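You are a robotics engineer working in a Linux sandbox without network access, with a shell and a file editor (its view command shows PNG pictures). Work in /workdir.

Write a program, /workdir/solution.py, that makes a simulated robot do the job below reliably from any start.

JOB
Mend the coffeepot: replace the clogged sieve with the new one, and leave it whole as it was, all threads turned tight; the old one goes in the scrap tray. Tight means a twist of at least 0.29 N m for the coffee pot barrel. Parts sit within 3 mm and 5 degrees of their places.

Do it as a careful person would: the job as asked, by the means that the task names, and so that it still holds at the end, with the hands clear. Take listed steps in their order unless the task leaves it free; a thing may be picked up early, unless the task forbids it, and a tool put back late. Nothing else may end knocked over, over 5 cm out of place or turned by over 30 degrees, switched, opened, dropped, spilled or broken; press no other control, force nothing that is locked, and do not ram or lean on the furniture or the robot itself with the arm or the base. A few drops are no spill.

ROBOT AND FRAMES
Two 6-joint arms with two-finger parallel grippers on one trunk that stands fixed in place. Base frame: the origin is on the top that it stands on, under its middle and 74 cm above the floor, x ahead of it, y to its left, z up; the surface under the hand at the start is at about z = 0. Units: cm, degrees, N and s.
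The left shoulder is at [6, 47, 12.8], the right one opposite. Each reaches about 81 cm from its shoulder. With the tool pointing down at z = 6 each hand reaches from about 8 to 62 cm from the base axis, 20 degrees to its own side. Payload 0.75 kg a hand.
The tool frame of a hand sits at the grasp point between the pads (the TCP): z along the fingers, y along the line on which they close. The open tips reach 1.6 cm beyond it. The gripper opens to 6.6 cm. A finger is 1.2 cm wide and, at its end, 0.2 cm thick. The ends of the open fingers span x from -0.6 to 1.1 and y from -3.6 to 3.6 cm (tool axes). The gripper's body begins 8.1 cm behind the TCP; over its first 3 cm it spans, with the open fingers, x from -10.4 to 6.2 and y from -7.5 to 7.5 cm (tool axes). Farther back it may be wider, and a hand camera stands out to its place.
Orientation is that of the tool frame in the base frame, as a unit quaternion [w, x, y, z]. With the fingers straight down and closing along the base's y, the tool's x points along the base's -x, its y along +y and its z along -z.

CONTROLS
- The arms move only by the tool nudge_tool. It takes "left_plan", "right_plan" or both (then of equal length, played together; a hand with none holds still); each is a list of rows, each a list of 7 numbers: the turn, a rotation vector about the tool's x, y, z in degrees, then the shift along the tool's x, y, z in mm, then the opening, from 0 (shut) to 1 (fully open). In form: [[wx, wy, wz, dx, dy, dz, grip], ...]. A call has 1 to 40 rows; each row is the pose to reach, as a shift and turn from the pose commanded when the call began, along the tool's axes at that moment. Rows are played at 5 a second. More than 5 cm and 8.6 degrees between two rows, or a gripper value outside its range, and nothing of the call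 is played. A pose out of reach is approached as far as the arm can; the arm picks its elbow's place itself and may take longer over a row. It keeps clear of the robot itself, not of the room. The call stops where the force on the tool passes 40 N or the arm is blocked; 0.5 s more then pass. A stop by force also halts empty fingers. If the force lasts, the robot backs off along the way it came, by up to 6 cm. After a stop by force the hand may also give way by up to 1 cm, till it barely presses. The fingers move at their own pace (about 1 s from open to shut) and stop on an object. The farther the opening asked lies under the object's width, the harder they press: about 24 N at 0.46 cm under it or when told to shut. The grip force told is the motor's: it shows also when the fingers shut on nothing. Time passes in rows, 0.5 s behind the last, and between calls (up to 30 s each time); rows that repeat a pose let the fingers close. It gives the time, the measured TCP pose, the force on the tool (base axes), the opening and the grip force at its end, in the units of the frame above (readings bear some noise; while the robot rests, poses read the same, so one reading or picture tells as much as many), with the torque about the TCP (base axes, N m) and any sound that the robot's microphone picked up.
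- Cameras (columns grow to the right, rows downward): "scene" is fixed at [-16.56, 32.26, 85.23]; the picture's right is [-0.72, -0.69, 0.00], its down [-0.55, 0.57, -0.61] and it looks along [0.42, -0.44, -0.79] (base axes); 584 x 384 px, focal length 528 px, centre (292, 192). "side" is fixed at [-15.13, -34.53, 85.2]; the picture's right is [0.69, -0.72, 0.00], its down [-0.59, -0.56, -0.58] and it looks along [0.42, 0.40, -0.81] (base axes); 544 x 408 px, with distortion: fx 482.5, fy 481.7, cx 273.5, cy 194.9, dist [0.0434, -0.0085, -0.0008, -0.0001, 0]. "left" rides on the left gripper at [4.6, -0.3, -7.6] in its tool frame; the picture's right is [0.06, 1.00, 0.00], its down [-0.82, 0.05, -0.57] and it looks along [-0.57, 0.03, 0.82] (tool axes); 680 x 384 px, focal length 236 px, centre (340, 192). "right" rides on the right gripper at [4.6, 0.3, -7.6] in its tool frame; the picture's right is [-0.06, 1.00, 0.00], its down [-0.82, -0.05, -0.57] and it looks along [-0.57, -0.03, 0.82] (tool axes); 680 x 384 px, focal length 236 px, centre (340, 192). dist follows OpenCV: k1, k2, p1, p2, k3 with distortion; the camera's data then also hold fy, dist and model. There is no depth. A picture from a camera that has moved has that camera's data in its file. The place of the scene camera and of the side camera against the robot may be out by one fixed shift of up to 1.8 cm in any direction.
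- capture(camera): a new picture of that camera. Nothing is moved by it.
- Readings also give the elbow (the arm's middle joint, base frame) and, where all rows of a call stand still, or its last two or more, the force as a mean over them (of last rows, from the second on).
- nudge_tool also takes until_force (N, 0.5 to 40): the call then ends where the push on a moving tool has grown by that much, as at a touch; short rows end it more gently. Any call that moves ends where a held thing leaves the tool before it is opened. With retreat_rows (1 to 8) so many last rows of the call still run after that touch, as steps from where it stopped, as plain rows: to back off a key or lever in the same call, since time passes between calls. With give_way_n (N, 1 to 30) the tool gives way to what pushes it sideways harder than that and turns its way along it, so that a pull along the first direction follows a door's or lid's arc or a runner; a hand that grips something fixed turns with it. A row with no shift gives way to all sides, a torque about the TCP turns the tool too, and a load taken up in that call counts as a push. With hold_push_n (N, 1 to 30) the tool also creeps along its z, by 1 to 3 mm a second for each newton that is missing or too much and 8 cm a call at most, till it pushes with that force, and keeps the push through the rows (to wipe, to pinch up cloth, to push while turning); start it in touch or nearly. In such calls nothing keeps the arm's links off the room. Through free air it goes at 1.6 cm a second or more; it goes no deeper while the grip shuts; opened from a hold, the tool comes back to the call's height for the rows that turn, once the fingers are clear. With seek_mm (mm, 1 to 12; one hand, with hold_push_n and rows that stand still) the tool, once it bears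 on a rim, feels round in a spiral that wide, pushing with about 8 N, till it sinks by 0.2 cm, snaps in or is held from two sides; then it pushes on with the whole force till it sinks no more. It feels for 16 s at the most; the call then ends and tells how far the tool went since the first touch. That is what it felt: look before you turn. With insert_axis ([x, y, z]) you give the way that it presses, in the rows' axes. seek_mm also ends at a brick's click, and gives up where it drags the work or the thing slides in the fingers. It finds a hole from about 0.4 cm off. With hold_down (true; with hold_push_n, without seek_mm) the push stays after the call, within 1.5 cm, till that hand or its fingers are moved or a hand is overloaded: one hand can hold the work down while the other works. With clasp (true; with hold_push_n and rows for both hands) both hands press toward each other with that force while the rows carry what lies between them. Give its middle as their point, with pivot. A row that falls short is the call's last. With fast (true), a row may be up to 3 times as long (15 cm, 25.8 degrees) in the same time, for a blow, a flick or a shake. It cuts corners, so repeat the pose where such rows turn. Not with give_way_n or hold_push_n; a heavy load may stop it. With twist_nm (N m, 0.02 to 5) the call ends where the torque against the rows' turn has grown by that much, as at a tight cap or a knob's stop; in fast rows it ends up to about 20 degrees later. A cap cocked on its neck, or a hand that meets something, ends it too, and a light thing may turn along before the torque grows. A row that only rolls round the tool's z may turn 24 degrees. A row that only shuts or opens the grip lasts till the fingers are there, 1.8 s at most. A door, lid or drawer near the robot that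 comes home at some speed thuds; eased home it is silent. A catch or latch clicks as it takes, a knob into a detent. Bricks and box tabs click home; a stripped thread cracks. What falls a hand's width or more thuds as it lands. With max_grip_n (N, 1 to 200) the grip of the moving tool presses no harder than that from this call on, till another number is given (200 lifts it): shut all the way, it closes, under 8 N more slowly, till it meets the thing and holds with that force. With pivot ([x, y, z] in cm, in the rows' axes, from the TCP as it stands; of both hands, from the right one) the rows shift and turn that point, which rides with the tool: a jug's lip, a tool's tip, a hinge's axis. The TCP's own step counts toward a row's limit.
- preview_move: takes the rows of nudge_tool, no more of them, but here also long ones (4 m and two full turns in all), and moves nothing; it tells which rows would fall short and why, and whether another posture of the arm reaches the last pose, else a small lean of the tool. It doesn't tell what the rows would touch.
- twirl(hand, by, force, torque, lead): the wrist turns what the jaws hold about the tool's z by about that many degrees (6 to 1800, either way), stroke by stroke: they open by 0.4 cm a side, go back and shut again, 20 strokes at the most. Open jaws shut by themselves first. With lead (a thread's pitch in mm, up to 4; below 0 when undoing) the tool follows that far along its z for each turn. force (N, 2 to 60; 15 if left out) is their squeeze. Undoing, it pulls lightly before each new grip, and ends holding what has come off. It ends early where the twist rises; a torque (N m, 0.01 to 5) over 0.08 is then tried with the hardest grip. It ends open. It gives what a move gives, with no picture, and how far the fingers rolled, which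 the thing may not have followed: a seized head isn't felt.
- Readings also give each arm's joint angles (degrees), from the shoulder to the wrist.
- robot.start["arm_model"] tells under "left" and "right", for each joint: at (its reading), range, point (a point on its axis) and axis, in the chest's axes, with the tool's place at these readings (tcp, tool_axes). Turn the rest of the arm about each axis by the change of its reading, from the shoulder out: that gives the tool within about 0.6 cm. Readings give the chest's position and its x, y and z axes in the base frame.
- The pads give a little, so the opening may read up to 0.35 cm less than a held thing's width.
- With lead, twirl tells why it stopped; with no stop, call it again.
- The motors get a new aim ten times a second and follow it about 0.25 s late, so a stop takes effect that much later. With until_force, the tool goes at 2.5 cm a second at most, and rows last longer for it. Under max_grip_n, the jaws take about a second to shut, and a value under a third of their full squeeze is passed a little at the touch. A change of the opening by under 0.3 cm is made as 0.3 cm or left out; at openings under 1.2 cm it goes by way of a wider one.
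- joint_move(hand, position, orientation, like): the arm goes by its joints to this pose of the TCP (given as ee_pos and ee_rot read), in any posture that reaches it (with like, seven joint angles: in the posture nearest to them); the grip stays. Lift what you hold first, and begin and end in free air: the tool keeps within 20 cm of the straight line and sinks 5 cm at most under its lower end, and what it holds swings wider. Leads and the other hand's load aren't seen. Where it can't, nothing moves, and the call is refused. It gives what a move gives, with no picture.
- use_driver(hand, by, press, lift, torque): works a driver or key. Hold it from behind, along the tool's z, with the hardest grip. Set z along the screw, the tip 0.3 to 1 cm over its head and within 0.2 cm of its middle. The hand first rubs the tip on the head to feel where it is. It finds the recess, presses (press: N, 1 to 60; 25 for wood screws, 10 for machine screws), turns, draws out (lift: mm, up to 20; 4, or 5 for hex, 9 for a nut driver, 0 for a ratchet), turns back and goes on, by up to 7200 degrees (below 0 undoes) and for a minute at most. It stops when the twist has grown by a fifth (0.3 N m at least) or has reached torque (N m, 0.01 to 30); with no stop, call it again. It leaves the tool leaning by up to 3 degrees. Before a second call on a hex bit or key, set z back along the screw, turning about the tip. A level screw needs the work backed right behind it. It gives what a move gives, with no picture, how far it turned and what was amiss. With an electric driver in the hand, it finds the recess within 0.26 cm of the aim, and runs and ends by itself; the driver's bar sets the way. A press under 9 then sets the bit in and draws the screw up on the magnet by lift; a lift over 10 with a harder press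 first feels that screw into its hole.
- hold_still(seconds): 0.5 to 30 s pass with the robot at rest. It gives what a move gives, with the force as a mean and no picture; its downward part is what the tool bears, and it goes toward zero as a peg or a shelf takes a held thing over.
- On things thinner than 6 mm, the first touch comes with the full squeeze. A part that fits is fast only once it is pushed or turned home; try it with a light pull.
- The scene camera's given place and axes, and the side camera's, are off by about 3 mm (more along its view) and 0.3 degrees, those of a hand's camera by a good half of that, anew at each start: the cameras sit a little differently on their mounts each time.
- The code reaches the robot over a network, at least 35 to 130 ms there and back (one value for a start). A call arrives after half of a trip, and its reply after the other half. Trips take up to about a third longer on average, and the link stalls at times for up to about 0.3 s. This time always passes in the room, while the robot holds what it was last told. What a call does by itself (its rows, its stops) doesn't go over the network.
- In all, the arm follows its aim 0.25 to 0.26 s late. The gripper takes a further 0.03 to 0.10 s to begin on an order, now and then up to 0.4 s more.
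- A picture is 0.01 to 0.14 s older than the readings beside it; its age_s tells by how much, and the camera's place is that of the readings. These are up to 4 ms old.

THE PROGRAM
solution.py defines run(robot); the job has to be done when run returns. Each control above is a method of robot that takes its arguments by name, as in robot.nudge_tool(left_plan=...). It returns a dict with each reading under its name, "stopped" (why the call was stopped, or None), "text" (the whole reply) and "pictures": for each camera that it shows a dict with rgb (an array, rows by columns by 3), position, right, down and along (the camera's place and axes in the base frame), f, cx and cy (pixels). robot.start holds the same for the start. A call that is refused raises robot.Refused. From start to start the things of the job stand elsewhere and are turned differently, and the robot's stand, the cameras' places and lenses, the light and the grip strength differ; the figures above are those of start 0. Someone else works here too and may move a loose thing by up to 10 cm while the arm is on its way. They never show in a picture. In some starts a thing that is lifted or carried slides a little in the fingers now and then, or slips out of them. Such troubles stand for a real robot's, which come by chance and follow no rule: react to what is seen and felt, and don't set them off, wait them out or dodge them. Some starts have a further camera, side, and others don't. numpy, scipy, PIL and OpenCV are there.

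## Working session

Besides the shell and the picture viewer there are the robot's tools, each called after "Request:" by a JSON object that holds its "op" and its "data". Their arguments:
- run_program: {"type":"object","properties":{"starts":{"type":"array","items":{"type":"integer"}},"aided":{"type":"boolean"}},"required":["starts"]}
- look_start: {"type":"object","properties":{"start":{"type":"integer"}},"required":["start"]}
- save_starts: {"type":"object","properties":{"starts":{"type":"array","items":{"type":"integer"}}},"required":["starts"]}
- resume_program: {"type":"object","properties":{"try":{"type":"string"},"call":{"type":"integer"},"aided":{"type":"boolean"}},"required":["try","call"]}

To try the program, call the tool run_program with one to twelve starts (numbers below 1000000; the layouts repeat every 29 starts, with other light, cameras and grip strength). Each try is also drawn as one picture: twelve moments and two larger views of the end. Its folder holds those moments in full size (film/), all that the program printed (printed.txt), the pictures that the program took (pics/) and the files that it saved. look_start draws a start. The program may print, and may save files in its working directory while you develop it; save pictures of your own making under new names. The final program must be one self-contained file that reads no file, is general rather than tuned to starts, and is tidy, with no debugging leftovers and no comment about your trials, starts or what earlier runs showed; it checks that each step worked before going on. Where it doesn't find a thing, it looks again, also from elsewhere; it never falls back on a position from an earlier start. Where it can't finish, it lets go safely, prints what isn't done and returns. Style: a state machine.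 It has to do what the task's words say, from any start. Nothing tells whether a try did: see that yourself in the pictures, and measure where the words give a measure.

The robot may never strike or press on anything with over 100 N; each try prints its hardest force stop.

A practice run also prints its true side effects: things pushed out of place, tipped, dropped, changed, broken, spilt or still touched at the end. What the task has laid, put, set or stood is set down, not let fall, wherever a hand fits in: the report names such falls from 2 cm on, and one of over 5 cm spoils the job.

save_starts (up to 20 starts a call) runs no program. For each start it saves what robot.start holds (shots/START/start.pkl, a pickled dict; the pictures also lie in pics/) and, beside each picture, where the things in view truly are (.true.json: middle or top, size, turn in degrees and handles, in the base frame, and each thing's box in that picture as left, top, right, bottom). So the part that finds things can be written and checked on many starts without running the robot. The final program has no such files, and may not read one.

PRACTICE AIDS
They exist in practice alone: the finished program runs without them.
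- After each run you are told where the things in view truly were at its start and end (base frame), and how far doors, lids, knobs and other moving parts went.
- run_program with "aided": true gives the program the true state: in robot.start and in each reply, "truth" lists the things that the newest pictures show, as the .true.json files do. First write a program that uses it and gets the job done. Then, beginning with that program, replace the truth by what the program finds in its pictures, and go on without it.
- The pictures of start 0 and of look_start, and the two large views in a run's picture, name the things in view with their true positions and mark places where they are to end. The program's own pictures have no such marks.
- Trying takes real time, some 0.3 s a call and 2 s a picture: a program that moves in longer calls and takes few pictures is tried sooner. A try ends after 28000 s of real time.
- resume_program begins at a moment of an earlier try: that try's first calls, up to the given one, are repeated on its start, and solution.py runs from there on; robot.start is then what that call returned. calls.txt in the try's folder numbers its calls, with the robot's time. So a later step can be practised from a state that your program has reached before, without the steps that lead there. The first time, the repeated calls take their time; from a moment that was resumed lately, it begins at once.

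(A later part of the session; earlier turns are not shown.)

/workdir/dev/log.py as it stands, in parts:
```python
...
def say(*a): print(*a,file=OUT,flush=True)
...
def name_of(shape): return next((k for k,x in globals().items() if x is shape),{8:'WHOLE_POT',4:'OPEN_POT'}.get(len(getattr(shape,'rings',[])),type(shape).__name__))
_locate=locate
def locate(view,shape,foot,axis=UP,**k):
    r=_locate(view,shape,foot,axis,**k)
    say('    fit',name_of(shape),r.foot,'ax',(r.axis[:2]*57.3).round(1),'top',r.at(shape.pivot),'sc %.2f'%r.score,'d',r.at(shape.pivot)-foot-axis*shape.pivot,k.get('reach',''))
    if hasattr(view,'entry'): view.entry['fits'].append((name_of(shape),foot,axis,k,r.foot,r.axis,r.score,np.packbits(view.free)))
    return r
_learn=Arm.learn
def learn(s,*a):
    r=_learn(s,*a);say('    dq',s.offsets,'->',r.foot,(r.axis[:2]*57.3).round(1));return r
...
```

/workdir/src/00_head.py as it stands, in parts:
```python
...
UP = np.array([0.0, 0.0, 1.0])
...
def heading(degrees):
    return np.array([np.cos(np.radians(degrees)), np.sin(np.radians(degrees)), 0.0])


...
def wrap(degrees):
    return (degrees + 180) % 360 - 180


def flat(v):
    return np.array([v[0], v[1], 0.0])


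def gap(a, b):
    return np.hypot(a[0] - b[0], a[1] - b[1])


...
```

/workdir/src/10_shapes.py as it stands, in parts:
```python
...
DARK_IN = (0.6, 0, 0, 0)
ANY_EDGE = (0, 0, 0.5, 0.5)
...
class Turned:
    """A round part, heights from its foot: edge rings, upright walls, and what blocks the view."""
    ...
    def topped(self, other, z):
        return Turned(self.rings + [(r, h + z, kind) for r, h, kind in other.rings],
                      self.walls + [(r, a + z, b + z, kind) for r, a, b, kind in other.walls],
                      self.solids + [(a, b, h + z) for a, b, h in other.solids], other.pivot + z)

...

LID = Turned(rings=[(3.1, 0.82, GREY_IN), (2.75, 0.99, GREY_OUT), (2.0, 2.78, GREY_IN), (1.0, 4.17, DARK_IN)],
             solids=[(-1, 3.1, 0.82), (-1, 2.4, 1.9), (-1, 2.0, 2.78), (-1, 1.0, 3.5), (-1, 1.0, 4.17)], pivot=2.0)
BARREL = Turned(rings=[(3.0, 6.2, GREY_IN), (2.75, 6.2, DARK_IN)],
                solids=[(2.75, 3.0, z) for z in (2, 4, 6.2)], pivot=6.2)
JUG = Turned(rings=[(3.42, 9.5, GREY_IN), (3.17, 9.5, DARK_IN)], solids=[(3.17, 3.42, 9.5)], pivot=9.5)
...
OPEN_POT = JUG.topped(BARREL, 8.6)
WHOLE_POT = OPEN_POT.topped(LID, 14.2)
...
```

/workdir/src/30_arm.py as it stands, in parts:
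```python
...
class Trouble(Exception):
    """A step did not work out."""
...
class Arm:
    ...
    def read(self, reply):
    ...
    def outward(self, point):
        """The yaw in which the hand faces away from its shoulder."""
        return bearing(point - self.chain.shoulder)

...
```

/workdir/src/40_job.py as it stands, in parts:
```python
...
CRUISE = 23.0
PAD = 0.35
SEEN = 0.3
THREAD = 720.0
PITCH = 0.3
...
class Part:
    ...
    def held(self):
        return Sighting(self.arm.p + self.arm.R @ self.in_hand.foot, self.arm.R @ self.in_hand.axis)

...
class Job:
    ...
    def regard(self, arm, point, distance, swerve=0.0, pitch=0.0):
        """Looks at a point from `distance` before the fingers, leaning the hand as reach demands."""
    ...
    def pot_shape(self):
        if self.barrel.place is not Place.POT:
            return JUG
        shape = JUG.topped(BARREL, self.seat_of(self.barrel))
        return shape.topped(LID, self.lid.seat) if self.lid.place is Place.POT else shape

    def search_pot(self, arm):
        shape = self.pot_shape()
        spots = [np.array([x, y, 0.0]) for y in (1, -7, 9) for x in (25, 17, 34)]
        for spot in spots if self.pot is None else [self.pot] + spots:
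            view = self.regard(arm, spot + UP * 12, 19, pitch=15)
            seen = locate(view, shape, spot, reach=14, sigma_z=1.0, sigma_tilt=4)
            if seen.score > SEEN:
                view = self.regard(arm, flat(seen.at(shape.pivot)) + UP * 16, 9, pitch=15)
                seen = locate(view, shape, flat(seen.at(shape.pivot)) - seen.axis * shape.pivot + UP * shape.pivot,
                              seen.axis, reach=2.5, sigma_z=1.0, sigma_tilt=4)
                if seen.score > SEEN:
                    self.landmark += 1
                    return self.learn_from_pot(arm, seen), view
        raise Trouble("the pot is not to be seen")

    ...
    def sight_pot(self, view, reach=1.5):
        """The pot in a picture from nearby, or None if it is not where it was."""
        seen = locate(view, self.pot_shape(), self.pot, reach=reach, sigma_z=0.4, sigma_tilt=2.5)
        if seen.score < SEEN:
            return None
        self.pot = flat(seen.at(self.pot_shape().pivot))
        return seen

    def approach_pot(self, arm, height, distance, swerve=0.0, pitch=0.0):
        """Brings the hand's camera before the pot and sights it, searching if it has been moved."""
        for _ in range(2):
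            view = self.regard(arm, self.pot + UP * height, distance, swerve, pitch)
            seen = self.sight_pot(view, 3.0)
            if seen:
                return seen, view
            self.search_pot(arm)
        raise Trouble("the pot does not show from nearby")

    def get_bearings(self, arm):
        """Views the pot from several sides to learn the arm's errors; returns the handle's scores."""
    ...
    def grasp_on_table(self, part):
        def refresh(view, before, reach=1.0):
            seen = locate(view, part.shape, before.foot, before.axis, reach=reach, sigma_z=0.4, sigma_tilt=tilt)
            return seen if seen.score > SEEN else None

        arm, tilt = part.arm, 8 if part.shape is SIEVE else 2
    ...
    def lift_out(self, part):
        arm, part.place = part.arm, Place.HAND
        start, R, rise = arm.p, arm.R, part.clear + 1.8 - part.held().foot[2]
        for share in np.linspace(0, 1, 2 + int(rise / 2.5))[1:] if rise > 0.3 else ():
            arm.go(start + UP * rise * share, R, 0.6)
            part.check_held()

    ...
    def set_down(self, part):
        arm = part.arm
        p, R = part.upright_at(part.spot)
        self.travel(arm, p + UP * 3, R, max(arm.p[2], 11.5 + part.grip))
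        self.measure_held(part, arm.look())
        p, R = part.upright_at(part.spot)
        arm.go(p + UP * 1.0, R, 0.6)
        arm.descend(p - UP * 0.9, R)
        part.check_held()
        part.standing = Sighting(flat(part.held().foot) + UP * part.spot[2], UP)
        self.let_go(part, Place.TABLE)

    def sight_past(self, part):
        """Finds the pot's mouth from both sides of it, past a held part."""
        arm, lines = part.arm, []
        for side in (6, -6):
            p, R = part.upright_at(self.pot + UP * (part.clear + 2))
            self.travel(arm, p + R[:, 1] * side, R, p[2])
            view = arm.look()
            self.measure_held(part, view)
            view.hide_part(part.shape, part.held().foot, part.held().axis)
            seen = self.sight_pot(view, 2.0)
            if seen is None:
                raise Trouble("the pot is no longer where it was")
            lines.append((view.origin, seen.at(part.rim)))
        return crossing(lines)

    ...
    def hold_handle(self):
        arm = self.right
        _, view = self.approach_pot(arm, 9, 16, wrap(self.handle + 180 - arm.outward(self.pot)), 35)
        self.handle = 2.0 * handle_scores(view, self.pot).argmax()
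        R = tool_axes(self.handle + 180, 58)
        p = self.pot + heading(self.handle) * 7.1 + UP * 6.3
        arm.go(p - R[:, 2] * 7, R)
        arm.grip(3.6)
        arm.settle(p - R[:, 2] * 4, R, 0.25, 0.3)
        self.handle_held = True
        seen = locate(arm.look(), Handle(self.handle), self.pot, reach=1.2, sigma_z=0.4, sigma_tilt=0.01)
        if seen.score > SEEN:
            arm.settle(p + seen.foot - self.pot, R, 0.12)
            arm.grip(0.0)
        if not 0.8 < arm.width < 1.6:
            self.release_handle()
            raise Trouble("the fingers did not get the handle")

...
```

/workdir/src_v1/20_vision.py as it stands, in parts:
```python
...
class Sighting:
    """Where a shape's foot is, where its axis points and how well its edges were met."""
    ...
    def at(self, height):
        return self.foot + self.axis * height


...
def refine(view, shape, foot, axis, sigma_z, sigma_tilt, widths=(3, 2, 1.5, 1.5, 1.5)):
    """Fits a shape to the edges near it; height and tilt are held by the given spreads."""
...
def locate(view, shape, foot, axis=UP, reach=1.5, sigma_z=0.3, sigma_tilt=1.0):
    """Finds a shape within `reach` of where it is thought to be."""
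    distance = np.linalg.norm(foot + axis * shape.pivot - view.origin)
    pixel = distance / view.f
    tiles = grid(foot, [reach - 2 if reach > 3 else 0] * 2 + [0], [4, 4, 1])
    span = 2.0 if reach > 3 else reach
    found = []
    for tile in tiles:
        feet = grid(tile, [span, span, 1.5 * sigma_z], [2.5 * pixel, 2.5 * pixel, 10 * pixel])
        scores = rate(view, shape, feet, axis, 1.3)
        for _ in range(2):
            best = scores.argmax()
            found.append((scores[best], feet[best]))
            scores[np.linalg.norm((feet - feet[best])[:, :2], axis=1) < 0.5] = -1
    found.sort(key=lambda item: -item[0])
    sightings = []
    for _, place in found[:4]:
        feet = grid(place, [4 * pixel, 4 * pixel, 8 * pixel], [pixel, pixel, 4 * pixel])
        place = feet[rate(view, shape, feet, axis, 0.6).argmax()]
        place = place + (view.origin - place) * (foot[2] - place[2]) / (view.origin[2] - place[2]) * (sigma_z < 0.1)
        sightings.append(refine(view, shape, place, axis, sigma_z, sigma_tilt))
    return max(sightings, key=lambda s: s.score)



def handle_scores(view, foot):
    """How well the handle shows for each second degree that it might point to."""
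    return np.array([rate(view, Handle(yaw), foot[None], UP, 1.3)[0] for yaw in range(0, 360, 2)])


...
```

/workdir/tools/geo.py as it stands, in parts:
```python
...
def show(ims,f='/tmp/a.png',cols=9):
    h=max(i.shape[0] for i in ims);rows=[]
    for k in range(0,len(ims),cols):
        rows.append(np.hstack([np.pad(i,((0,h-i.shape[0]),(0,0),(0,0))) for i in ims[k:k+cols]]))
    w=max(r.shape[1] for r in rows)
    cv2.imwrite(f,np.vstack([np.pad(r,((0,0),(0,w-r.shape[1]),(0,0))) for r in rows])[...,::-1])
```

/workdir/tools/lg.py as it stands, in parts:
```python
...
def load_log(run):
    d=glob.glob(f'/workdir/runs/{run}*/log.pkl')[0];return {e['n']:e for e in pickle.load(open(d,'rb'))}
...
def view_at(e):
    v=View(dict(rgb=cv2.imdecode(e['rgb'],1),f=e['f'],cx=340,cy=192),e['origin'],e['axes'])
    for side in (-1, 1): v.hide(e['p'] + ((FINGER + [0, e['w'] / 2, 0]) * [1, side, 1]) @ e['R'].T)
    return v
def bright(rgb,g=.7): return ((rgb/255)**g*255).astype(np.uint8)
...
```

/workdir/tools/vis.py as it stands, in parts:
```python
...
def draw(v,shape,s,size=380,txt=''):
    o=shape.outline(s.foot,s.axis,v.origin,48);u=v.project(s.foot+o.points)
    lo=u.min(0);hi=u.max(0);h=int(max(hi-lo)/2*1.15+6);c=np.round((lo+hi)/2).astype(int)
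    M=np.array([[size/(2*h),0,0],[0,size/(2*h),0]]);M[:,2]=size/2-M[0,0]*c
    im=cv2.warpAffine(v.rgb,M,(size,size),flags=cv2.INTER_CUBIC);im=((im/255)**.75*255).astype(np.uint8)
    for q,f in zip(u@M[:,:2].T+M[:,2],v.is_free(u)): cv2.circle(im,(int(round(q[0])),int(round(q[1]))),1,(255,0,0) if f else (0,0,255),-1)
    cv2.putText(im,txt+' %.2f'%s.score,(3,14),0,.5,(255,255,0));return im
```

```bash
cd /workdir && for s in 2 3; do W=200 ./o 031_start$s '' 'new old jug' | awk '/STATE TAMPER_IN/{f=1} f' | head -32; echo; done
```

```text
#### STATE TAMPER_IN call 387
== put_in ['tamper'] call 387 engaged 720
388 l go<pass_over 557s [24.41  1.38 22.8 ] z [-0.4  0.5] q7 -90 F [-6.9 15.7 -8.1] Tz 0.0 w 6.59 0.2   
389 l go<pass_over 561s [12.6  14.36 23.4 ] z [ 0.4 -0.4] q7 1 F [ 2.5 -9.8  5.5] Tz -0.04 w 6.59 0.1   
390 l go<pass_over 563s [12.8  14.19 17.42] z [-0.4  0.5] q7 0 F [-0.6 -1.   4.8] Tz 0.0 w 6.59 0.1   
392 PIC l tam[12.3,14.1,4.0] y-109 t0 lid[25.2,19.0,3.1] y-86 t0 bar[23.7,1.3,11.7] y159 t0
    fit TAMPER [12.85 14.27  0.04] ax [-0.1  0.1] top [12.84 14.28  3.04] sc 0.83 d [0.08 0.09 0.04] 3.0
393 l go<grasp_on_table 566s [12.77 14.31 16.87] z [ 0.5 -0.5] q7 31 F [ 2.5 -9.3  2.8] Tz 0.01 w 6.59 0.1   
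394 l grip<close_on 568s [12.71 14.29 16.84] z [ 0.4 -0.7] q7 31 F [ 1.3 -9.2  2.8] Tz -0.04 w 3.81 0.2   
395 l go<settle 570s [13.   14.09 10.78] z [-0.1  0.3] q7 30 F [-0.5 -1.5  5.2] Tz 0.06 w 3.81 0.1   
397 PIC l tam[5.0,9.9,4.0] y-112 t0 lid[25.2,19.0,3.1] y-86 t0 bar[23.7,1.3,11.7] y159 t0
    fit TAMPER [12.57 13.18  0.69] ax [-0.2 -0. ] top [12.56 13.18  3.69] sc 0.01 d [-0.28 -1.1   0.65] 1.0
!!!! TAMPER_IN call 397 Trouble('the tamper is no longer where it was')
!!!! truth tam[5.0,9.9,4.0] y-112 t0 lid[25.2,19.0,3.1] y-86 t0 bar[23.7,1.3,11.7] y159 t0
!!!! truth tam[5.0,9.9,4.0] y-112 t0 lid[25.2,19.0,3.1] y-86 t0 bar[23.7,1.3,11.7] y159 t0
While trying to put the tamper in: the tamper is no longer where it was.
400 l ease<recover 572s [13.06 14.11 10.68] z [-0.5  0.3] q7 30 F [-1.2  0.8  1.3] Tz -0.01 w 3.81 0.0   
401 l go<recover 574s [13.35 14.1  15.93] z [-0.4 -0.2] q7 30 F [ 0.2  0.3 -7.2] Tz 0.0 w 3.81 0.0   
#### STATE TAMPER_IN call 401
== put_in ['tamper'] call 401 engaged 720
402 l go<pass_over 576s [12.67 14.11 17.54] z [ 0.2 -0.2] q7 1 F [ 0.3 -0.7 -5.9] Tz 0.05 w 3.81 0.1   
404 PIC l tam[5.0,9.9,4.0] y-112 t0 lid[25.2,19.0,3.1] y-86 t0 bar[23.7,1.3,11.7] y159 t0
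    fit TAMPER [ 9.99 15.95  0.22] ax [0. 0.] top [ 9.99 15.95  3.22] sc 0.01 d [-2.77  1.76  0.22] 3.0
== search_part ['tamper', array([12.76, 14.19,  0.  ])] call 404 engaged 720
405 l go<pass_over 579s [12.7  14.33 23.87] z [-0.   0.2] q7 0 F [ 0.2 -0.2 -5.8] Tz -0.01 w 3.81 0.0   
407 PIC l tam[5.0,9.9,4.0] y-112 t0 lid[25.2,19.0,3.1] y-86 t0 bar[23.7,1.3,11.7] y159 t0
    fit TAMPER [ 5.57  9.93 -0.33] ax [-0.2 -0.1] top [5.56 9.93 2.67] sc 0.77 d [-7.2  -4.27 -0.83] 14
408 l go<pass_over 582s [ 5.71  9.7  18.05] z [-0.1  0.7] q7 0 F [ 1.   8.6 -2.4] Tz -0.01 w 3.81 0.1   
410 PIC l tam[5.0,9.9,4.0] y-112 t0 lid[25.2,19.0,3.1] y-86 t0 bar[23.7,1.3,11.7] y159 t0
    fit TAMPER [5.6  9.98 0.04] ax [-0.1  0.2] top [5.59 9.99 3.04] sc 0.81 d [0.03 0.06 0.37] 2
411 l go<grasp_on_table 587s [ 5.53  9.86 17.21] z [ 0.2 -1.1] q7 61 F [ 0.5 -9.6  3. ] Tz -0.03 w 3.81 0.0   
412 l go<settle 589s [ 5.8   9.74 10.81] z [-0.   0.1] q7 60 F [-1.  -1.7  4.7] Tz 0.02 w 3.81 0.1   

#### STATE TAMPER_IN call 405
== put_in ['tamper'] call 405 engaged 720
406 l go<pass_over 565s [23.34  1.77 22.85] z [ 0.6 -1. ] q7 -124 F [-4.6 15.3 -6.1] Tz -0.02 w 6.59 0.1   
407 l roll<pass_over 568s [23.39  1.7  22.75] z [ 0.7 -0.8] q7 0 F [ 2.7 -5.2  5.8] Tz -0.01 w 6.59 0.1   
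408 l go<pass_over 570s [15.01 17.15 23.27] z [ 0.1 -0.5] q7 1 F [ 2.6 -8.4  3. ] Tz 0.0 w 6.59 0.2   
409 l go<pass_over 571s [15.23 17.1  17.47] z [-0.2  0.5] q7 0 F [-0.6 -0.3  3.6] Tz 0.02 w 6.59 0.1   
411 PIC l tam[15.9,17.4,4.0] y-86 t0 lid[29.5,18.3,3.1] y-72 t0 bar[24.5,2.1,11.7] y156 t0
    fit TAMPER [15.12 17.1   0.03] ax [-0.1  0.2] top [15.12 17.1   3.03] sc 0.91 d [-0.07  0.07  0.03] 3.0
412 l go<grasp_on_table 573s [15.15 17.16 16.79] z [ 0.2 -0.3] q7 1 F [ 3.2 -9.4  2.7] Tz -0.03 w 6.59 0.0   
413 l grip<close_on 575s [15.09 17.17 16.82] z [ 0.3 -0.4] q7 1 F [ 1.9 -2.4 -2.7] Tz -0.05 w 3.78 0.1   
414 l go<settle 577s [15.22 16.79 10.8 ] z [-0.   0.3] q7 2 F [ 0.7 -1.2  4.6] Tz 0.0 w 3.78 0.0   
416 PIC l tam[11.3,21.4,4.0] y-86 t0 lid[29.5,18.3,3.1] y-72 t0 bar[24.5,2.1,11.7] y156 t0
    fit TAMPER [16.16 18.62  1.3 ] ax [-0.1  0.3] top [16.16 18.63  4.3 ] sc 0.06 d [1.04 1.53 1.27] 1.0
!!!! TAMPER_IN call 416 Trouble('the tamper is no longer where it was')
!!!! truth tam[11.3,21.4,4.0] y-86 t0 lid[29.5,18.3,3.1] y-72 t0 bar[24.5,2.1,11.7] y156 t0
!!!! truth tam[11.3,21.4,4.0] y-86 t0 lid[29.5,18.3,3.1] y-72 t0 bar[24.5,2.1,11.7] y156 t0
While trying to put the tamper in: the tamper is no longer where it was.
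419 l ease<recover 579s [15.21 16.82 10.73] z [0.  0.3] q7 2 F [0.6 1.7 0. ] Tz -0.05 w 3.78 0.2   
420 l go<recover 581s [15.17 16.65 15.99] z [-0.  -0.1] q7 1 F [ 1.2 -0.3 -5.5] Tz 0.02 w 3.78 0.0   
#### STATE TAMPER_IN call 420
== put_in ['tamper'] call 420 engaged 720
421 l go<pass_over 582s [15.13 17.03 17.57] z [-0.  -0.1] q7 1 F [-0.7 -1.1 -5.8] Tz 0.03 w 3.78 0.1   
423 PIC l tam[11.3,21.4,4.0] y-86 t0 lid[29.5,18.3,3.1] y-72 t0 bar[24.5,2.1,11.7] y156 t0
    fit TAMPER [15.81 19.08  1.81] ax [-0.1  0. ] top [15.81 19.08  4.81] sc 0.06 d [0.62 2.04 1.81] 3.0
== search_part ['tamper', array([15.19, 17.04,  0.  ])] call 423 engaged 720
424 l go<pass_over 584s [15.26 17.03 23.69] z [0.1 0.4] q7 1 F [-1.2  6.2 -4.2] Tz 0.0 w 3.78 0.1   
426 PIC l tam[11.3,21.4,4.0] y-86 t0 lid[29.5,18.3,3.1] y-72 t0 bar[24.5,2.1,11.7] y156 t0
    fit TAMPER [10.63 21.18  0.39] ax [ 0.4 -0.1] top [10.65 21.18  3.39] sc 0.81 d [-4.54  4.14 -0.11] 14
427 l go<pass_over 587s [10.6  21.27 19.1 ] z [0.  0.1] q7 1 F [ 2.1 -8.8  2.5] Tz -0.03 w 3.78 0.0   
429 PIC l tam[11.3,21.4,4.0] y-86 t0 lid[29.5,18.3,3.1] y-72 t0 bar[24.5,2.1,11.7] y156 t0
    fit TAMPER [10.55 21.22 -0.02] ax [-0.1  0.1] top [10.55 21.23  2.98] sc 0.88 d [-0.1   0.05 -0.41] 2
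430 l go<grasp_on_table 589s [10.55 21.14 16.49] z [-0.2  0.7] q7 1 F [0.8 0.2 4.1] Tz -0.01 w 3.78 0.0   
```

```bash
cd /workdir && ls runs/031_start6 runs/031_start6/pics | head -30; cat runs/031_start6/printed.txt | tail -30; cat tools/vis.py
```

```text
runs/031_start6:
calls.txt
film
film.png
log.pkl
out.txt
pics
printed.txt
solution.py
truth.pkl

runs/031_start6/pics:
000_left.json
000_left.png
000_right.json
000_right.png
000_scene.json
000_scene.png
000_side.json
000_side.png
002_right.json
002_right.png
007_right.json
007_right.png
011_right.json
011_right.png
014_right.json
014_right.png
018_right.json
018_right.png
import sys,pickle,json,glob,time
exec(''.join(open('/workdir/src/'+f).read() for f in ['00_head.py','10_shapes.py','20_vision.py']))
from geo import pics,cam,show,load
np.set_printoptions(precision=2,suppress=True,linewidth=200)
def fingers(v,p,R,w):
    for sg in (-1,1):
        P=np.array([[.8,0,1.7],[-.4,0,1.7],[.8,.3,1.7],[-2,.2,-4],[2.1,.2,-4],[2.1,3,-4],[-2,6,-5]])*[1,sg,1]+[0,sg*w/2,0]
        v.hide(p+P@R.T)
def view_of(e):
    c=cam(e);v=View(e['o']['pictures'][e['cam']],c[0],c[1]);fingers(v,e['p'],e['R'],e['o'][e['cam']+'_width']);return v
def start_view(s,h):
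    st=pickle.load(open(f'/workdir/shots/{s}/start.pkl','rb'));p=st['pictures'][h]
    v=View(p,np.array(p['position']),Rotation.from_matrix(np.stack([p['right'],p['down'],p['along']],1)).as_matrix())
    fingers(v,np.array(st[h+'_ee_pos']),from_quat(st[h+'_ee_rot']),6.6);return v
def start_truth(s):
    T={}
    for f in glob.glob(f'/workdir/shots/{s}/pics/*.true.json'):
        j=json.load(open(f));j=j['things'] if isinstance(j,dict) and 'things' in j else j
        for t in j:T[t['name']]=t
    return T
def draw(v,shape,s,size=380,txt=''):
    o=shape.outline(s.foot,s.axis,v.origin,48);u=v.project(s.foot+o.points)
    lo=u.min(0);hi=u.max(0);h=int(max(hi-lo)/2*1.15+6);c=np.round((lo+hi)/2).astype(int)
    M=np.array([[size/(2*h),0,0],[0,size/(2*h),0]]);M[:,2]=size/2-M[0,0]*c
    im=cv2.warpAffine(v.rgb,M,(size,size),flags=cv2.INTER_CUBIC);im=((im/255)**.75*255).astype(np.uint8)
    for q,f in zip(u@M[:,:2].T+M[:,2],v.is_free(u)): cv2.circle(im,(int(round(q[0])),int(round(q[1]))),1,(255,0,0) if f else (0,0,255),-1)
    cv2.putText(im,txt+' %.2f'%s.score,(3,14),0,.5,(255,255,0));return im
```

```bash
cd /workdir && W=200 ./o 031_start1 '' 'new old tam' | grep -v 'go<\|dq' | tail -52 | cut -c1-170 | head -60; ./py tools/lg.py raw 031_start1 47 51 55 2>&1 | tail -1
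```

```text
== search_pot ['left'] call 27 engaged 720
32 PIC l jug[19.4,1.5,4.8] y-129 t0 lid[19.6,1.7,16.5] y-129 t0 bar[19.6,1.7,11.7] y-129 t0
    fit WHOLE_POT [16.49 -0.58  0.47] ax [3.6 2.9] top [17.5   0.24 16.62] sc 0.50 d [-1.33 -1.44  0.42] 14
35 PIC l jug[19.4,1.5,4.8] y-129 t0 lid[19.6,1.7,16.5] y-129 t0 bar[19.6,1.7,11.7] y-129 t0
    fit WHOLE_POT [16.8  -0.31  0.35] ax [3.8 3.7] top [17.87  0.73 16.48] sc 0.55 d [0.37 0.49 0.28] 2.5
38 PIC l jug[19.4,1.5,4.8] y-129 t0 lid[19.6,1.7,16.5] y-129 t0 bar[19.6,1.7,11.7] y-129 t0
    fit WHOLE_POT [19.58  2.4   0.06] ax [-0.1  0.3] top [19.55  2.48 16.26] sc 0.56 d [-0.    0.04  0.06] 3.0
41 PIC l jug[19.4,1.5,4.8] y-129 t0 lid[19.6,1.7,16.5] y-129 t0 bar[19.6,1.7,11.7] y-129 t0
    fit WHOLE_POT [19.29  2.86 -0.  ] ax [ 1.1 -1.4] top [19.61  2.47 16.19] sc 0.43 d [ 0.1  -0.06 -0.01] 3.0
45 PIC l jug[19.4,1.5,4.8] y-129 t0 lid[19.6,1.7,16.5] y-129 t0 bar[19.6,1.7,11.7] y-129 t0
    fit WHOLE_POT [19.39  2.38 -0.26] ax [-0.1 -0.1] top [19.37  2.34 15.94] sc 0.52 d [-0.18 -0.17 -0.26] 3.0
48 PIC l jug[19.4,1.5,4.8] y-129 t0 lid[19.6,1.7,16.5] y-129 t0 bar[19.6,1.7,11.7] y-129 t0
    fit WHOLE_POT [19.42  2.38  0.11] ax [0.3 0.5] top [19.49  2.52 16.31] sc 0.55 d [0.13 0.15 0.11] 3.0
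   -> pot [19.56  2.51  0.  ] handle -128.0 tray [ 21.6 -19.4   0. ]
#### STATE FETCH_POT call 48
== fetch_pot [] call 48 engaged 720
== carry_pot [array([22.5,  2. ,  0. ]), np.float64(-120.0)] call 48 engaged 720
51 PIC l jug[19.4,1.5,4.8] y-129 t0 lid[19.6,1.7,16.5] y-129 t0 bar[19.6,1.7,11.7] y-129 t0
    fit WHOLE_POT [19.54  2.75 -0.02] ax [ 0.3 -1.2] top [19.62  2.4  16.18] sc 0.37 d [ 0.05 -0.11 -0.02] 3.0
52 l grip<carry_pot 71s [17.92  9.7  22.52] z [  8.3 -35.9] q7 -9 F [ 1.6 -8.4  1.6] Tz -0.04 w 6.59 0.1   
55 PIC l jug[19.4,1.5,4.8] y-129 t0 lid[19.6,1.7,16.5] y-129 t0 bar[19.6,1.7,11.7] y-129 t0
    fit WHOLE_POT [19.78  2.52  0.08] ax [-0.4  0.3] top [19.67  2.6  16.28] sc 0.27 d [0.05 0.2  0.08] 1.0
!!!! FETCH_POT call 55 Trouble('the pot is no longer where it was')
!!!! truth jug[19.4,1.5,4.8] y-129 t0 lid[19.6,1.7,16.5] y-129 t0 bar[19.6,1.7,11.7] y-129 t0
!!!! truth jug[19.4,1.5,4.8] y-129 t0 lid[19.6,1.7,16.5] y-129 t0 bar[19.6,1.7,11.7] y-129 t0
While trying to bring the pot within reach of both hands: the pot is no longer where it was.
58 l ease<recover 76s [18.56  6.44 16.82] z [  8.7 -39.6] q7 -16 F [ 0.2 -1.9  3. ] Tz -0.1 w 6.59 0.2   
#### STATE FETCH_POT call 59
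== fetch_pot [] call 59 engaged 720
== carry_pot [array([22.5,  2. ,  0. ]), np.float64(-120.0)] call 59 engaged 720
62 PIC l jug[19.4,1.5,4.8] y-129 t0 lid[19.6,1.7,16.5] y-129 t0 bar[19.6,1.7,11.7] y-129 t0
    fit WHOLE_POT [19.7   2.75 -0.09] ax [-0.2 -1.4] top [19.65  2.36 16.11] sc 0.37 d [ 0.03 -0.04 -0.09] 3.0
65 PIC l jug[19.4,1.5,4.8] y-129 t0 lid[19.6,1.7,16.5] y-129 t0 bar[19.6,1.7,11.7] y-129 t0
    fit WHOLE_POT [19.83  2.6   0.06] ax [-0.6 -0.1] top [19.67  2.58 16.26] sc 0.29 d [0.03 0.22 0.06] 1.0
!!!! FETCH_POT call 65 Trouble('the pot is no longer where it was')
!!!! truth jug[19.4,1.5,4.8] y-129 t0 lid[19.6,1.7,16.5] y-129 t0 bar[19.6,1.7,11.7] y-129 t0
!!!! truth jug[19.4,1.5,4.8] y-129 t0 lid[19.6,1.7,16.5] y-129 t0 bar[19.6,1.7,11.7] y-129 t0
While trying to bring the pot within reach of both hands: the pot is no longer where it was.
68 l ease<recover 84s [18.64  6.58 16.88] z [  9.  -39.1] q7 -14 F [ 1.1 -0.5  2.3] Tz -0.06 w 6.59 0.1   
#### STATE FETCH_POT call 69
== fetch_pot [] call 69 engaged 720
== carry_pot [array([22.5,  2. ,  0. ]), np.float64(-120.0)] call 69 engaged 720
72 PIC l jug[19.4,1.5,4.8] y-129 t0 lid[19.6,1.7,16.5] y-129 t0 bar[19.6,1.7,11.7] y-129 t0
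    fit WHOLE_POT [19.59  2.81 -0.09] ax [ 0.2 -1.5] top [19.66  2.38 16.11] sc 0.38 d [ 0.01  0.02 -0.09] 3.0
75 PIC l jug[19.4,1.5,4.8] y-129 t0 lid[19.6,1.7,16.5] y-129 t0 bar[19.6,1.7,11.7] y-129 t0
    fit WHOLE_POT [19.78  2.57  0.04] ax [-0.3 -0. ] top [19.69  2.57 16.24] sc 0.28 d [0.04 0.19 0.04] 1.0
!!!! FETCH_POT call 75 Trouble('the pot is no longer where it was')
!!!! truth jug[19.4,1.5,4.8] y-129 t0 lid[19.6,1.7,16.5] y-129 t0 bar[19.6,1.7,11.7] y-129 t0
!!!! truth jug[19.4,1.5,4.8] y-129 t0 lid[19.6,1.7,16.5] y-129 t0 bar[19.6,1.7,11.7] y-129 t0
While trying to bring the pot within reach of both hands: the pot is no longer where it was.
Not done: bring the pot within reach of both hands; take the lid off; take the tamper out; unscrew the barrel; put the clogged sieve in the scrap tray; put the new sieve 
TROUBLES ['FETCH_POT@55: the pot is no longer where it was', 'FETCH_POT@65: the pot is no longer where it was', 'FETCH_POT@75: the pot is no longer where it was']
KeyError: 47
```

```bash
cd /workdir && cat > tools/t1.py <<'E'
from lg import *
L=load_log('031_start1');ims=[]
for n in (48,51,55):
    e=L[n];v=view_at(e);name,foot,axis,k,rf,ra,sc,free=e['fits'][0]
    ims.append(draw(v,WHOLE_POT,Sighting(rf,ra,sc),500,str(n)))
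L=load_log('031_start5')
for n in (153,):
    e=L[n];v=view_at(e);name,foot,axis,k,rf,ra,sc,free=e['fits'][0]
    ims.append(draw(v,OPEN_POT,Sighting(rf,ra,sc),500,str(n)))
    for f in (rf,flat(rf+ra*14.8)):
        s=handle_scores(v,f);o=np.argsort(-s)[:8];print(wrap(o*2),s[o],s[(np.arange(-140,-100,2)%360)//2])
    ims.append(cv2.resize(bright(v.rgb)[:,148:532],(500,500)))
show(ims,cols=3)
E
./py tools/t1.py
```

```text
[ 30  28 -84 -82 -80 -86 -94 -92] [0.35 0.16 0.09 0.08 0.07 0.05 0.04 0.04] [ 0.    0.    0.    0.    0.    0.    0.    0.    0.    0.    0.    0.    0.    0.    0.    0.    0.    0.    0.   -0.01]
[ 30 -86 -84 -88  28 -96 -82 -94] [0.15 0.09 0.08 0.04 0.04 0.04 0.03 0.03] [-0.    0.    0.    0.    0.    0.01  0.    0.    0.    0.    0.    0.    0.    0.01  0.    0.   -0.   -0.02 -0.    0.  ]
```

View /tmp/a.png

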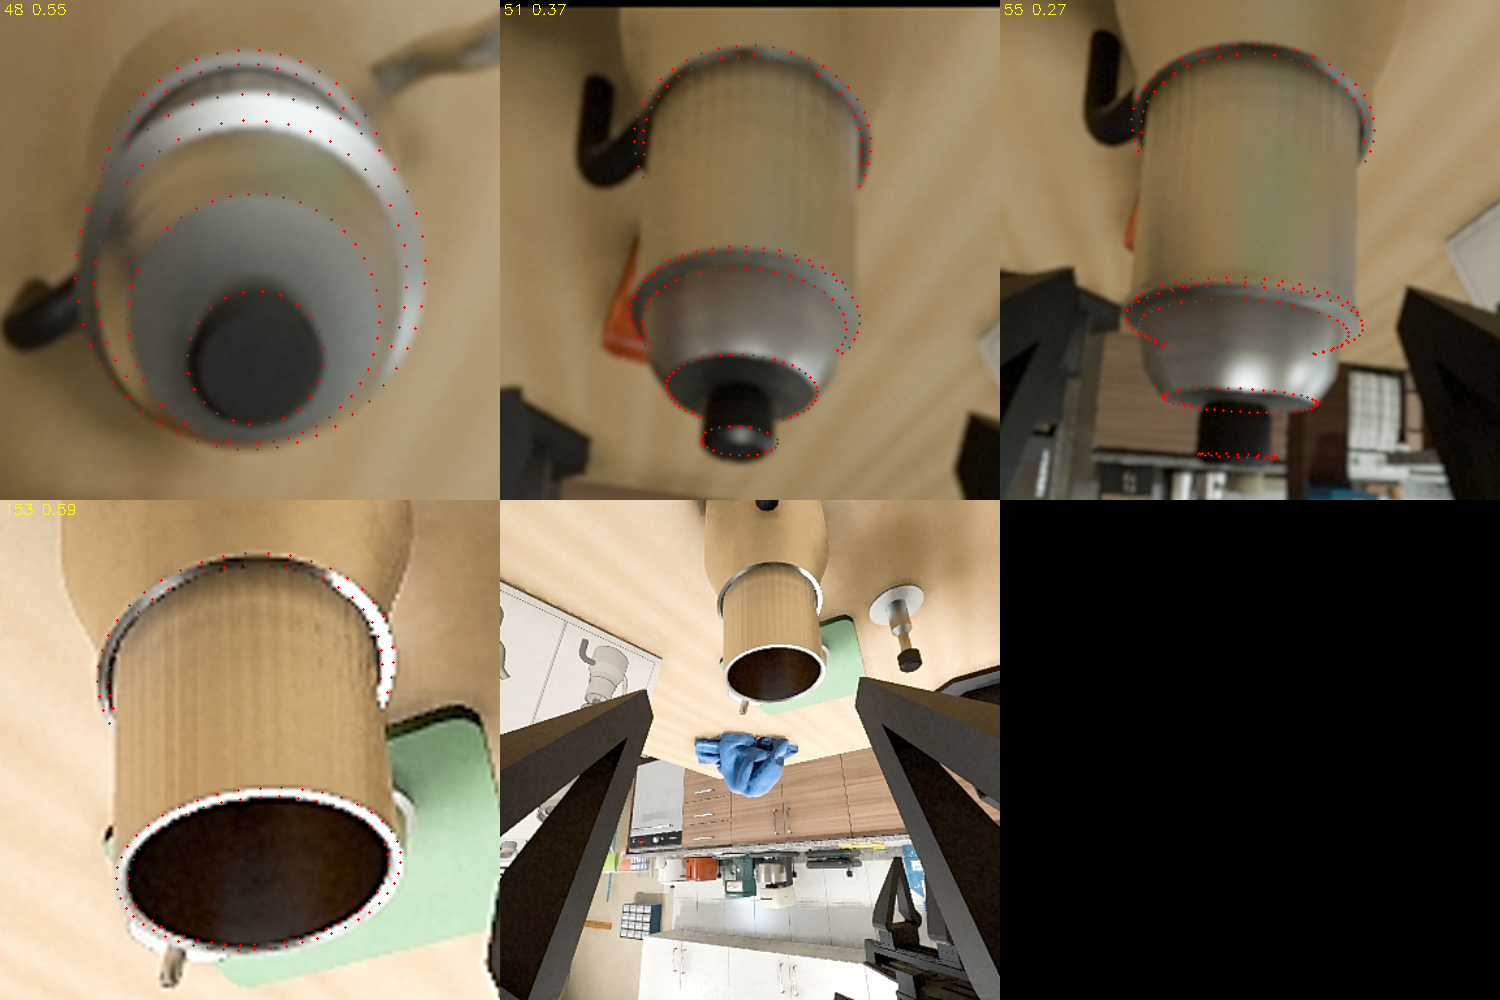

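```bash
cd /workdir && cat > tools/t2.py <<'E'
from lg import *
import collections
rng=np.random.default_rng(0)
S=collections.defaultdict(list)
for run in ['030_start0']+['031_start%d'%i for i in range(1,7)]:
    L=load_log(run)
    for n,e in L.items():
        for name,foot,axis,k,rf,ra,sc,free in e['fits']:
            if name not in globals() or not isinstance(globals()[name],Turned) or sc<0.2 or k.get('reach',0)>3: continue
            v=view_at(e);v.free=np.unpackbits(free)[:v.free.size].reshape(v.free.shape)
            f=rf+heading(rng.uniform(0,360))*rng.uniform(5.5,10)
            r=locate(v,globals()[name],f,axis,**k)
            S[name].append((sc,r.score if gap(r.foot,rf)>1 else 0))
for k,x in S.items():
    x=np.array(x);print(k,len(x),'true',np.percentile(x[:,0],[0,5,50]),'false',np.percentile(x[:,1],[50,90,97,100]))
E
time ./py tools/t2.py
```

```text
WHOLE_POT 112 true [0.27 0.32 0.55] false [0.08 0.16 0.18 0.23]
SIEVE 26 true [0.44 0.49 0.66] false [0.07 0.12 0.16 0.16]
LID 22 true [0.41 0.42 0.53] false [0.05 0.09 0.11 0.13]
OPEN_POT 66 true [0.45 0.48 0.63] false [0.06 0.13 0.22 0.25]
TAMPER 24 true [0.57 0.6  0.7 ] false [0.07 0.16 0.17 0.19]
LONE_BARREL 21 true [0.38 0.39 0.48] false [0.07 0.12 0.14 0.14]
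JUG 34 true [0.37 0.39 0.53] false [0.07 0.14 0.19 0.19]
real	1m2.259s
user	0m59.321s
sys	0m1.488s
```

```bash
cd /workdir && cat > tools/t3.py <<'E'
from lg import *
import collections
rng=np.random.default_rng(0)
def variant(knob,barrel,drop=False):
    lid=Turned([r for r in LID.rings if not(drop and r[0]==2.75)],[(0.97,2.95,4.0,DARK_IN)]*knob,LID.solids,2.0)
    bar=Turned(BARREL.rings,[(3.0,1.5,5.8,ANY_EDGE)]*barrel,BARREL.solids,6.2)
    return JUG.topped(bar,8.6).topped(lid,14.2)
V={'base':variant(0,0),'knob3':variant(3,0),'knob3bar':variant(3,1),'knob6':variant(6,0)}
S=collections.defaultdict(list)
for run in ['030_start0']+['031_start%d'%i for i in range(1,7)]:
    L=load_log(run)
    for n,e in L.items():
        for name,foot,axis,k,rf,ra,sc,free in e['fits']:
            if name!='WHOLE_POT' or sc<0.2 or sc>0.45 or k.get('reach',0)>3: continue
            v=view_at(e)
            for nm,sh in V.items():
                r=refine(v,sh,rf,ra,.4,2.5);S[nm].append((r.score,gap(r.at(14),rf+ra*14)))
for k,x in S.items():
    x=np.array(x);print(k,len(x),'true',np.percentile(x[:,0],[0,10,50]),'shift',np.percentile(x[:,1],[50,100]))
E
time ./py tools/t3.py
```

```text
base 26 true [0.27 0.3  0.37] shift [0.   0.05]
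knob3 26 true [0.3  0.31 0.37] shift [0.02 0.11]
knob3bar 26 true [0.29 0.31 0.37] shift [0.03 0.05]
knob6 26 true [0.3  0.31 0.37] shift [0.03 0.14]
real	0m6.394s
user	0m6.160s
sys	0m0.300s
```

```bash
cd /workdir && cat > /tmp/p.py <<'E'
import re
def sub(f,a,b,n=1):
    s=open(f).read();assert s.count(a)>=1,(f,a);assert n==0 or s.count(a)==n,(f,a,s.count(a));open(f,'w').write(s.replace(a,b))
E
cat > /tmp/e.py <<'E'
exec(open('/tmp/p.py').read())
S,V,A,J=['/workdir/src/'+f for f in('10_shapes.py','20_vision.py','30_arm.py','40_job.py')]
sub(S,"""(1.0, 4.17, DARK_IN)],
""","""(1.0, 4.17, DARK_IN)],
             walls=[(0.97, 2.95, 4.0, DARK_IN)] * 2,
""")
sub(V,'''"""Finds a shape within `reach` of where it is thought to be."""''','''"""Finds a shape within `reach` of where it is thought to be, or gives None."""''')
sub(V,"""    return max(sightings, key=lambda s: s.score)


""","""    best = max(sightings, key=lambda s: s.score)
    return best if best.score > 0.2 + 0.03 * min(reach, 3.5) else None

""")
sub(J,"SEEN = 0.3\n","")
sub(J,"if seen.score > SEEN:","if seen:",0)
sub(J,"""        if seen.score < SEEN:
            return None
        self.pot = flat(seen.at(self.pot_shape().pivot))
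""","""        if seen:
            self.pot = flat(seen.at(self.pot_shape().pivot))
""")
sub(J,"""            seen = locate(view, part.shape, before.foot, before.axis, reach=reach, sigma_z=0.4, sigma_tilt=tilt)
            return seen if seen.score > SEEN else None
""","""            return locate(view, part.shape, before.foot, before.axis, reach=reach, sigma_z=0.4, sigma_tilt=tilt)
""")
sub(J,"""    def approach_pot(self, arm, height, distance, swerve=0.0, pitch=0.0):""","""    def approach_pot(self, arm, height, distance, swerve=0.0, pitch=0.0, aside=0.0):""")
sub(J,"self.regard(arm, self.pot + UP * height, distance, swerve, pitch)","self.regard(arm, self.pot + UP * height + aside, distance, swerve, pitch)")
sub(J,"""        _, view = self.approach_pot(arm, 9, 16, wrap(self.handle + 180 - arm.outward(self.pot)), 35)
        self.handle = 2.0 * handle_scores(view, self.pot).argmax()
""","""        swerve = wrap(self.handle + 180 - arm.outward(self.pot))
        _, view = self.approach_pot(arm, 6, 19, swerve, 30, heading(self.handle) * 6)
        scores = handle_scores(view, self.pot) * (np.abs(wrap(np.arange(0, 360, 2) - self.handle)) < 30)
        print("handle", scores.max(), wrap(2.0 * scores.argmax()))
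        if scores.max() < 0.2:
            self.handle = 2.0 * self.get_bearings(arm).argmax()
            raise Trouble("the handle is not where it was")
        self.handle = 2.0 * scores.argmax()
""")
sub(J,"part.clear + 1.8 - part.held().foot[2]","part.clear + CLEARANCE - part.held().foot[2]")
sub(J,"self.pot + UP * (part.clear + 2))","self.pot + UP * (part.clear + 3))")
sub(J,"max(arm.p[2], 11.5 + part.grip))","max(arm.p[2], 12.5 + part.grip))")
sub(J,"PAD = 0.35\n","CLEARANCE = 3.5\nPAD = 0.35\n")
L='/workdir/dev/log.py'
sub(L,"""    r=_locate(view,shape,foot,axis,**k)
""","""    r=_locate(view,shape,foot,axis,**k)
    if r is None:
        say('    fit',name_of(shape),'NONE near',foot,k.get('reach',''))
        if hasattr(view,'entry'): view.entry['fits'].append((name_of(shape),foot,axis,k,foot,axis,0.0,np.packbits(view.free)))
        return r
""")
E
python3 /tmp/e.py && ./mk log main
```

```text
(no output)
```

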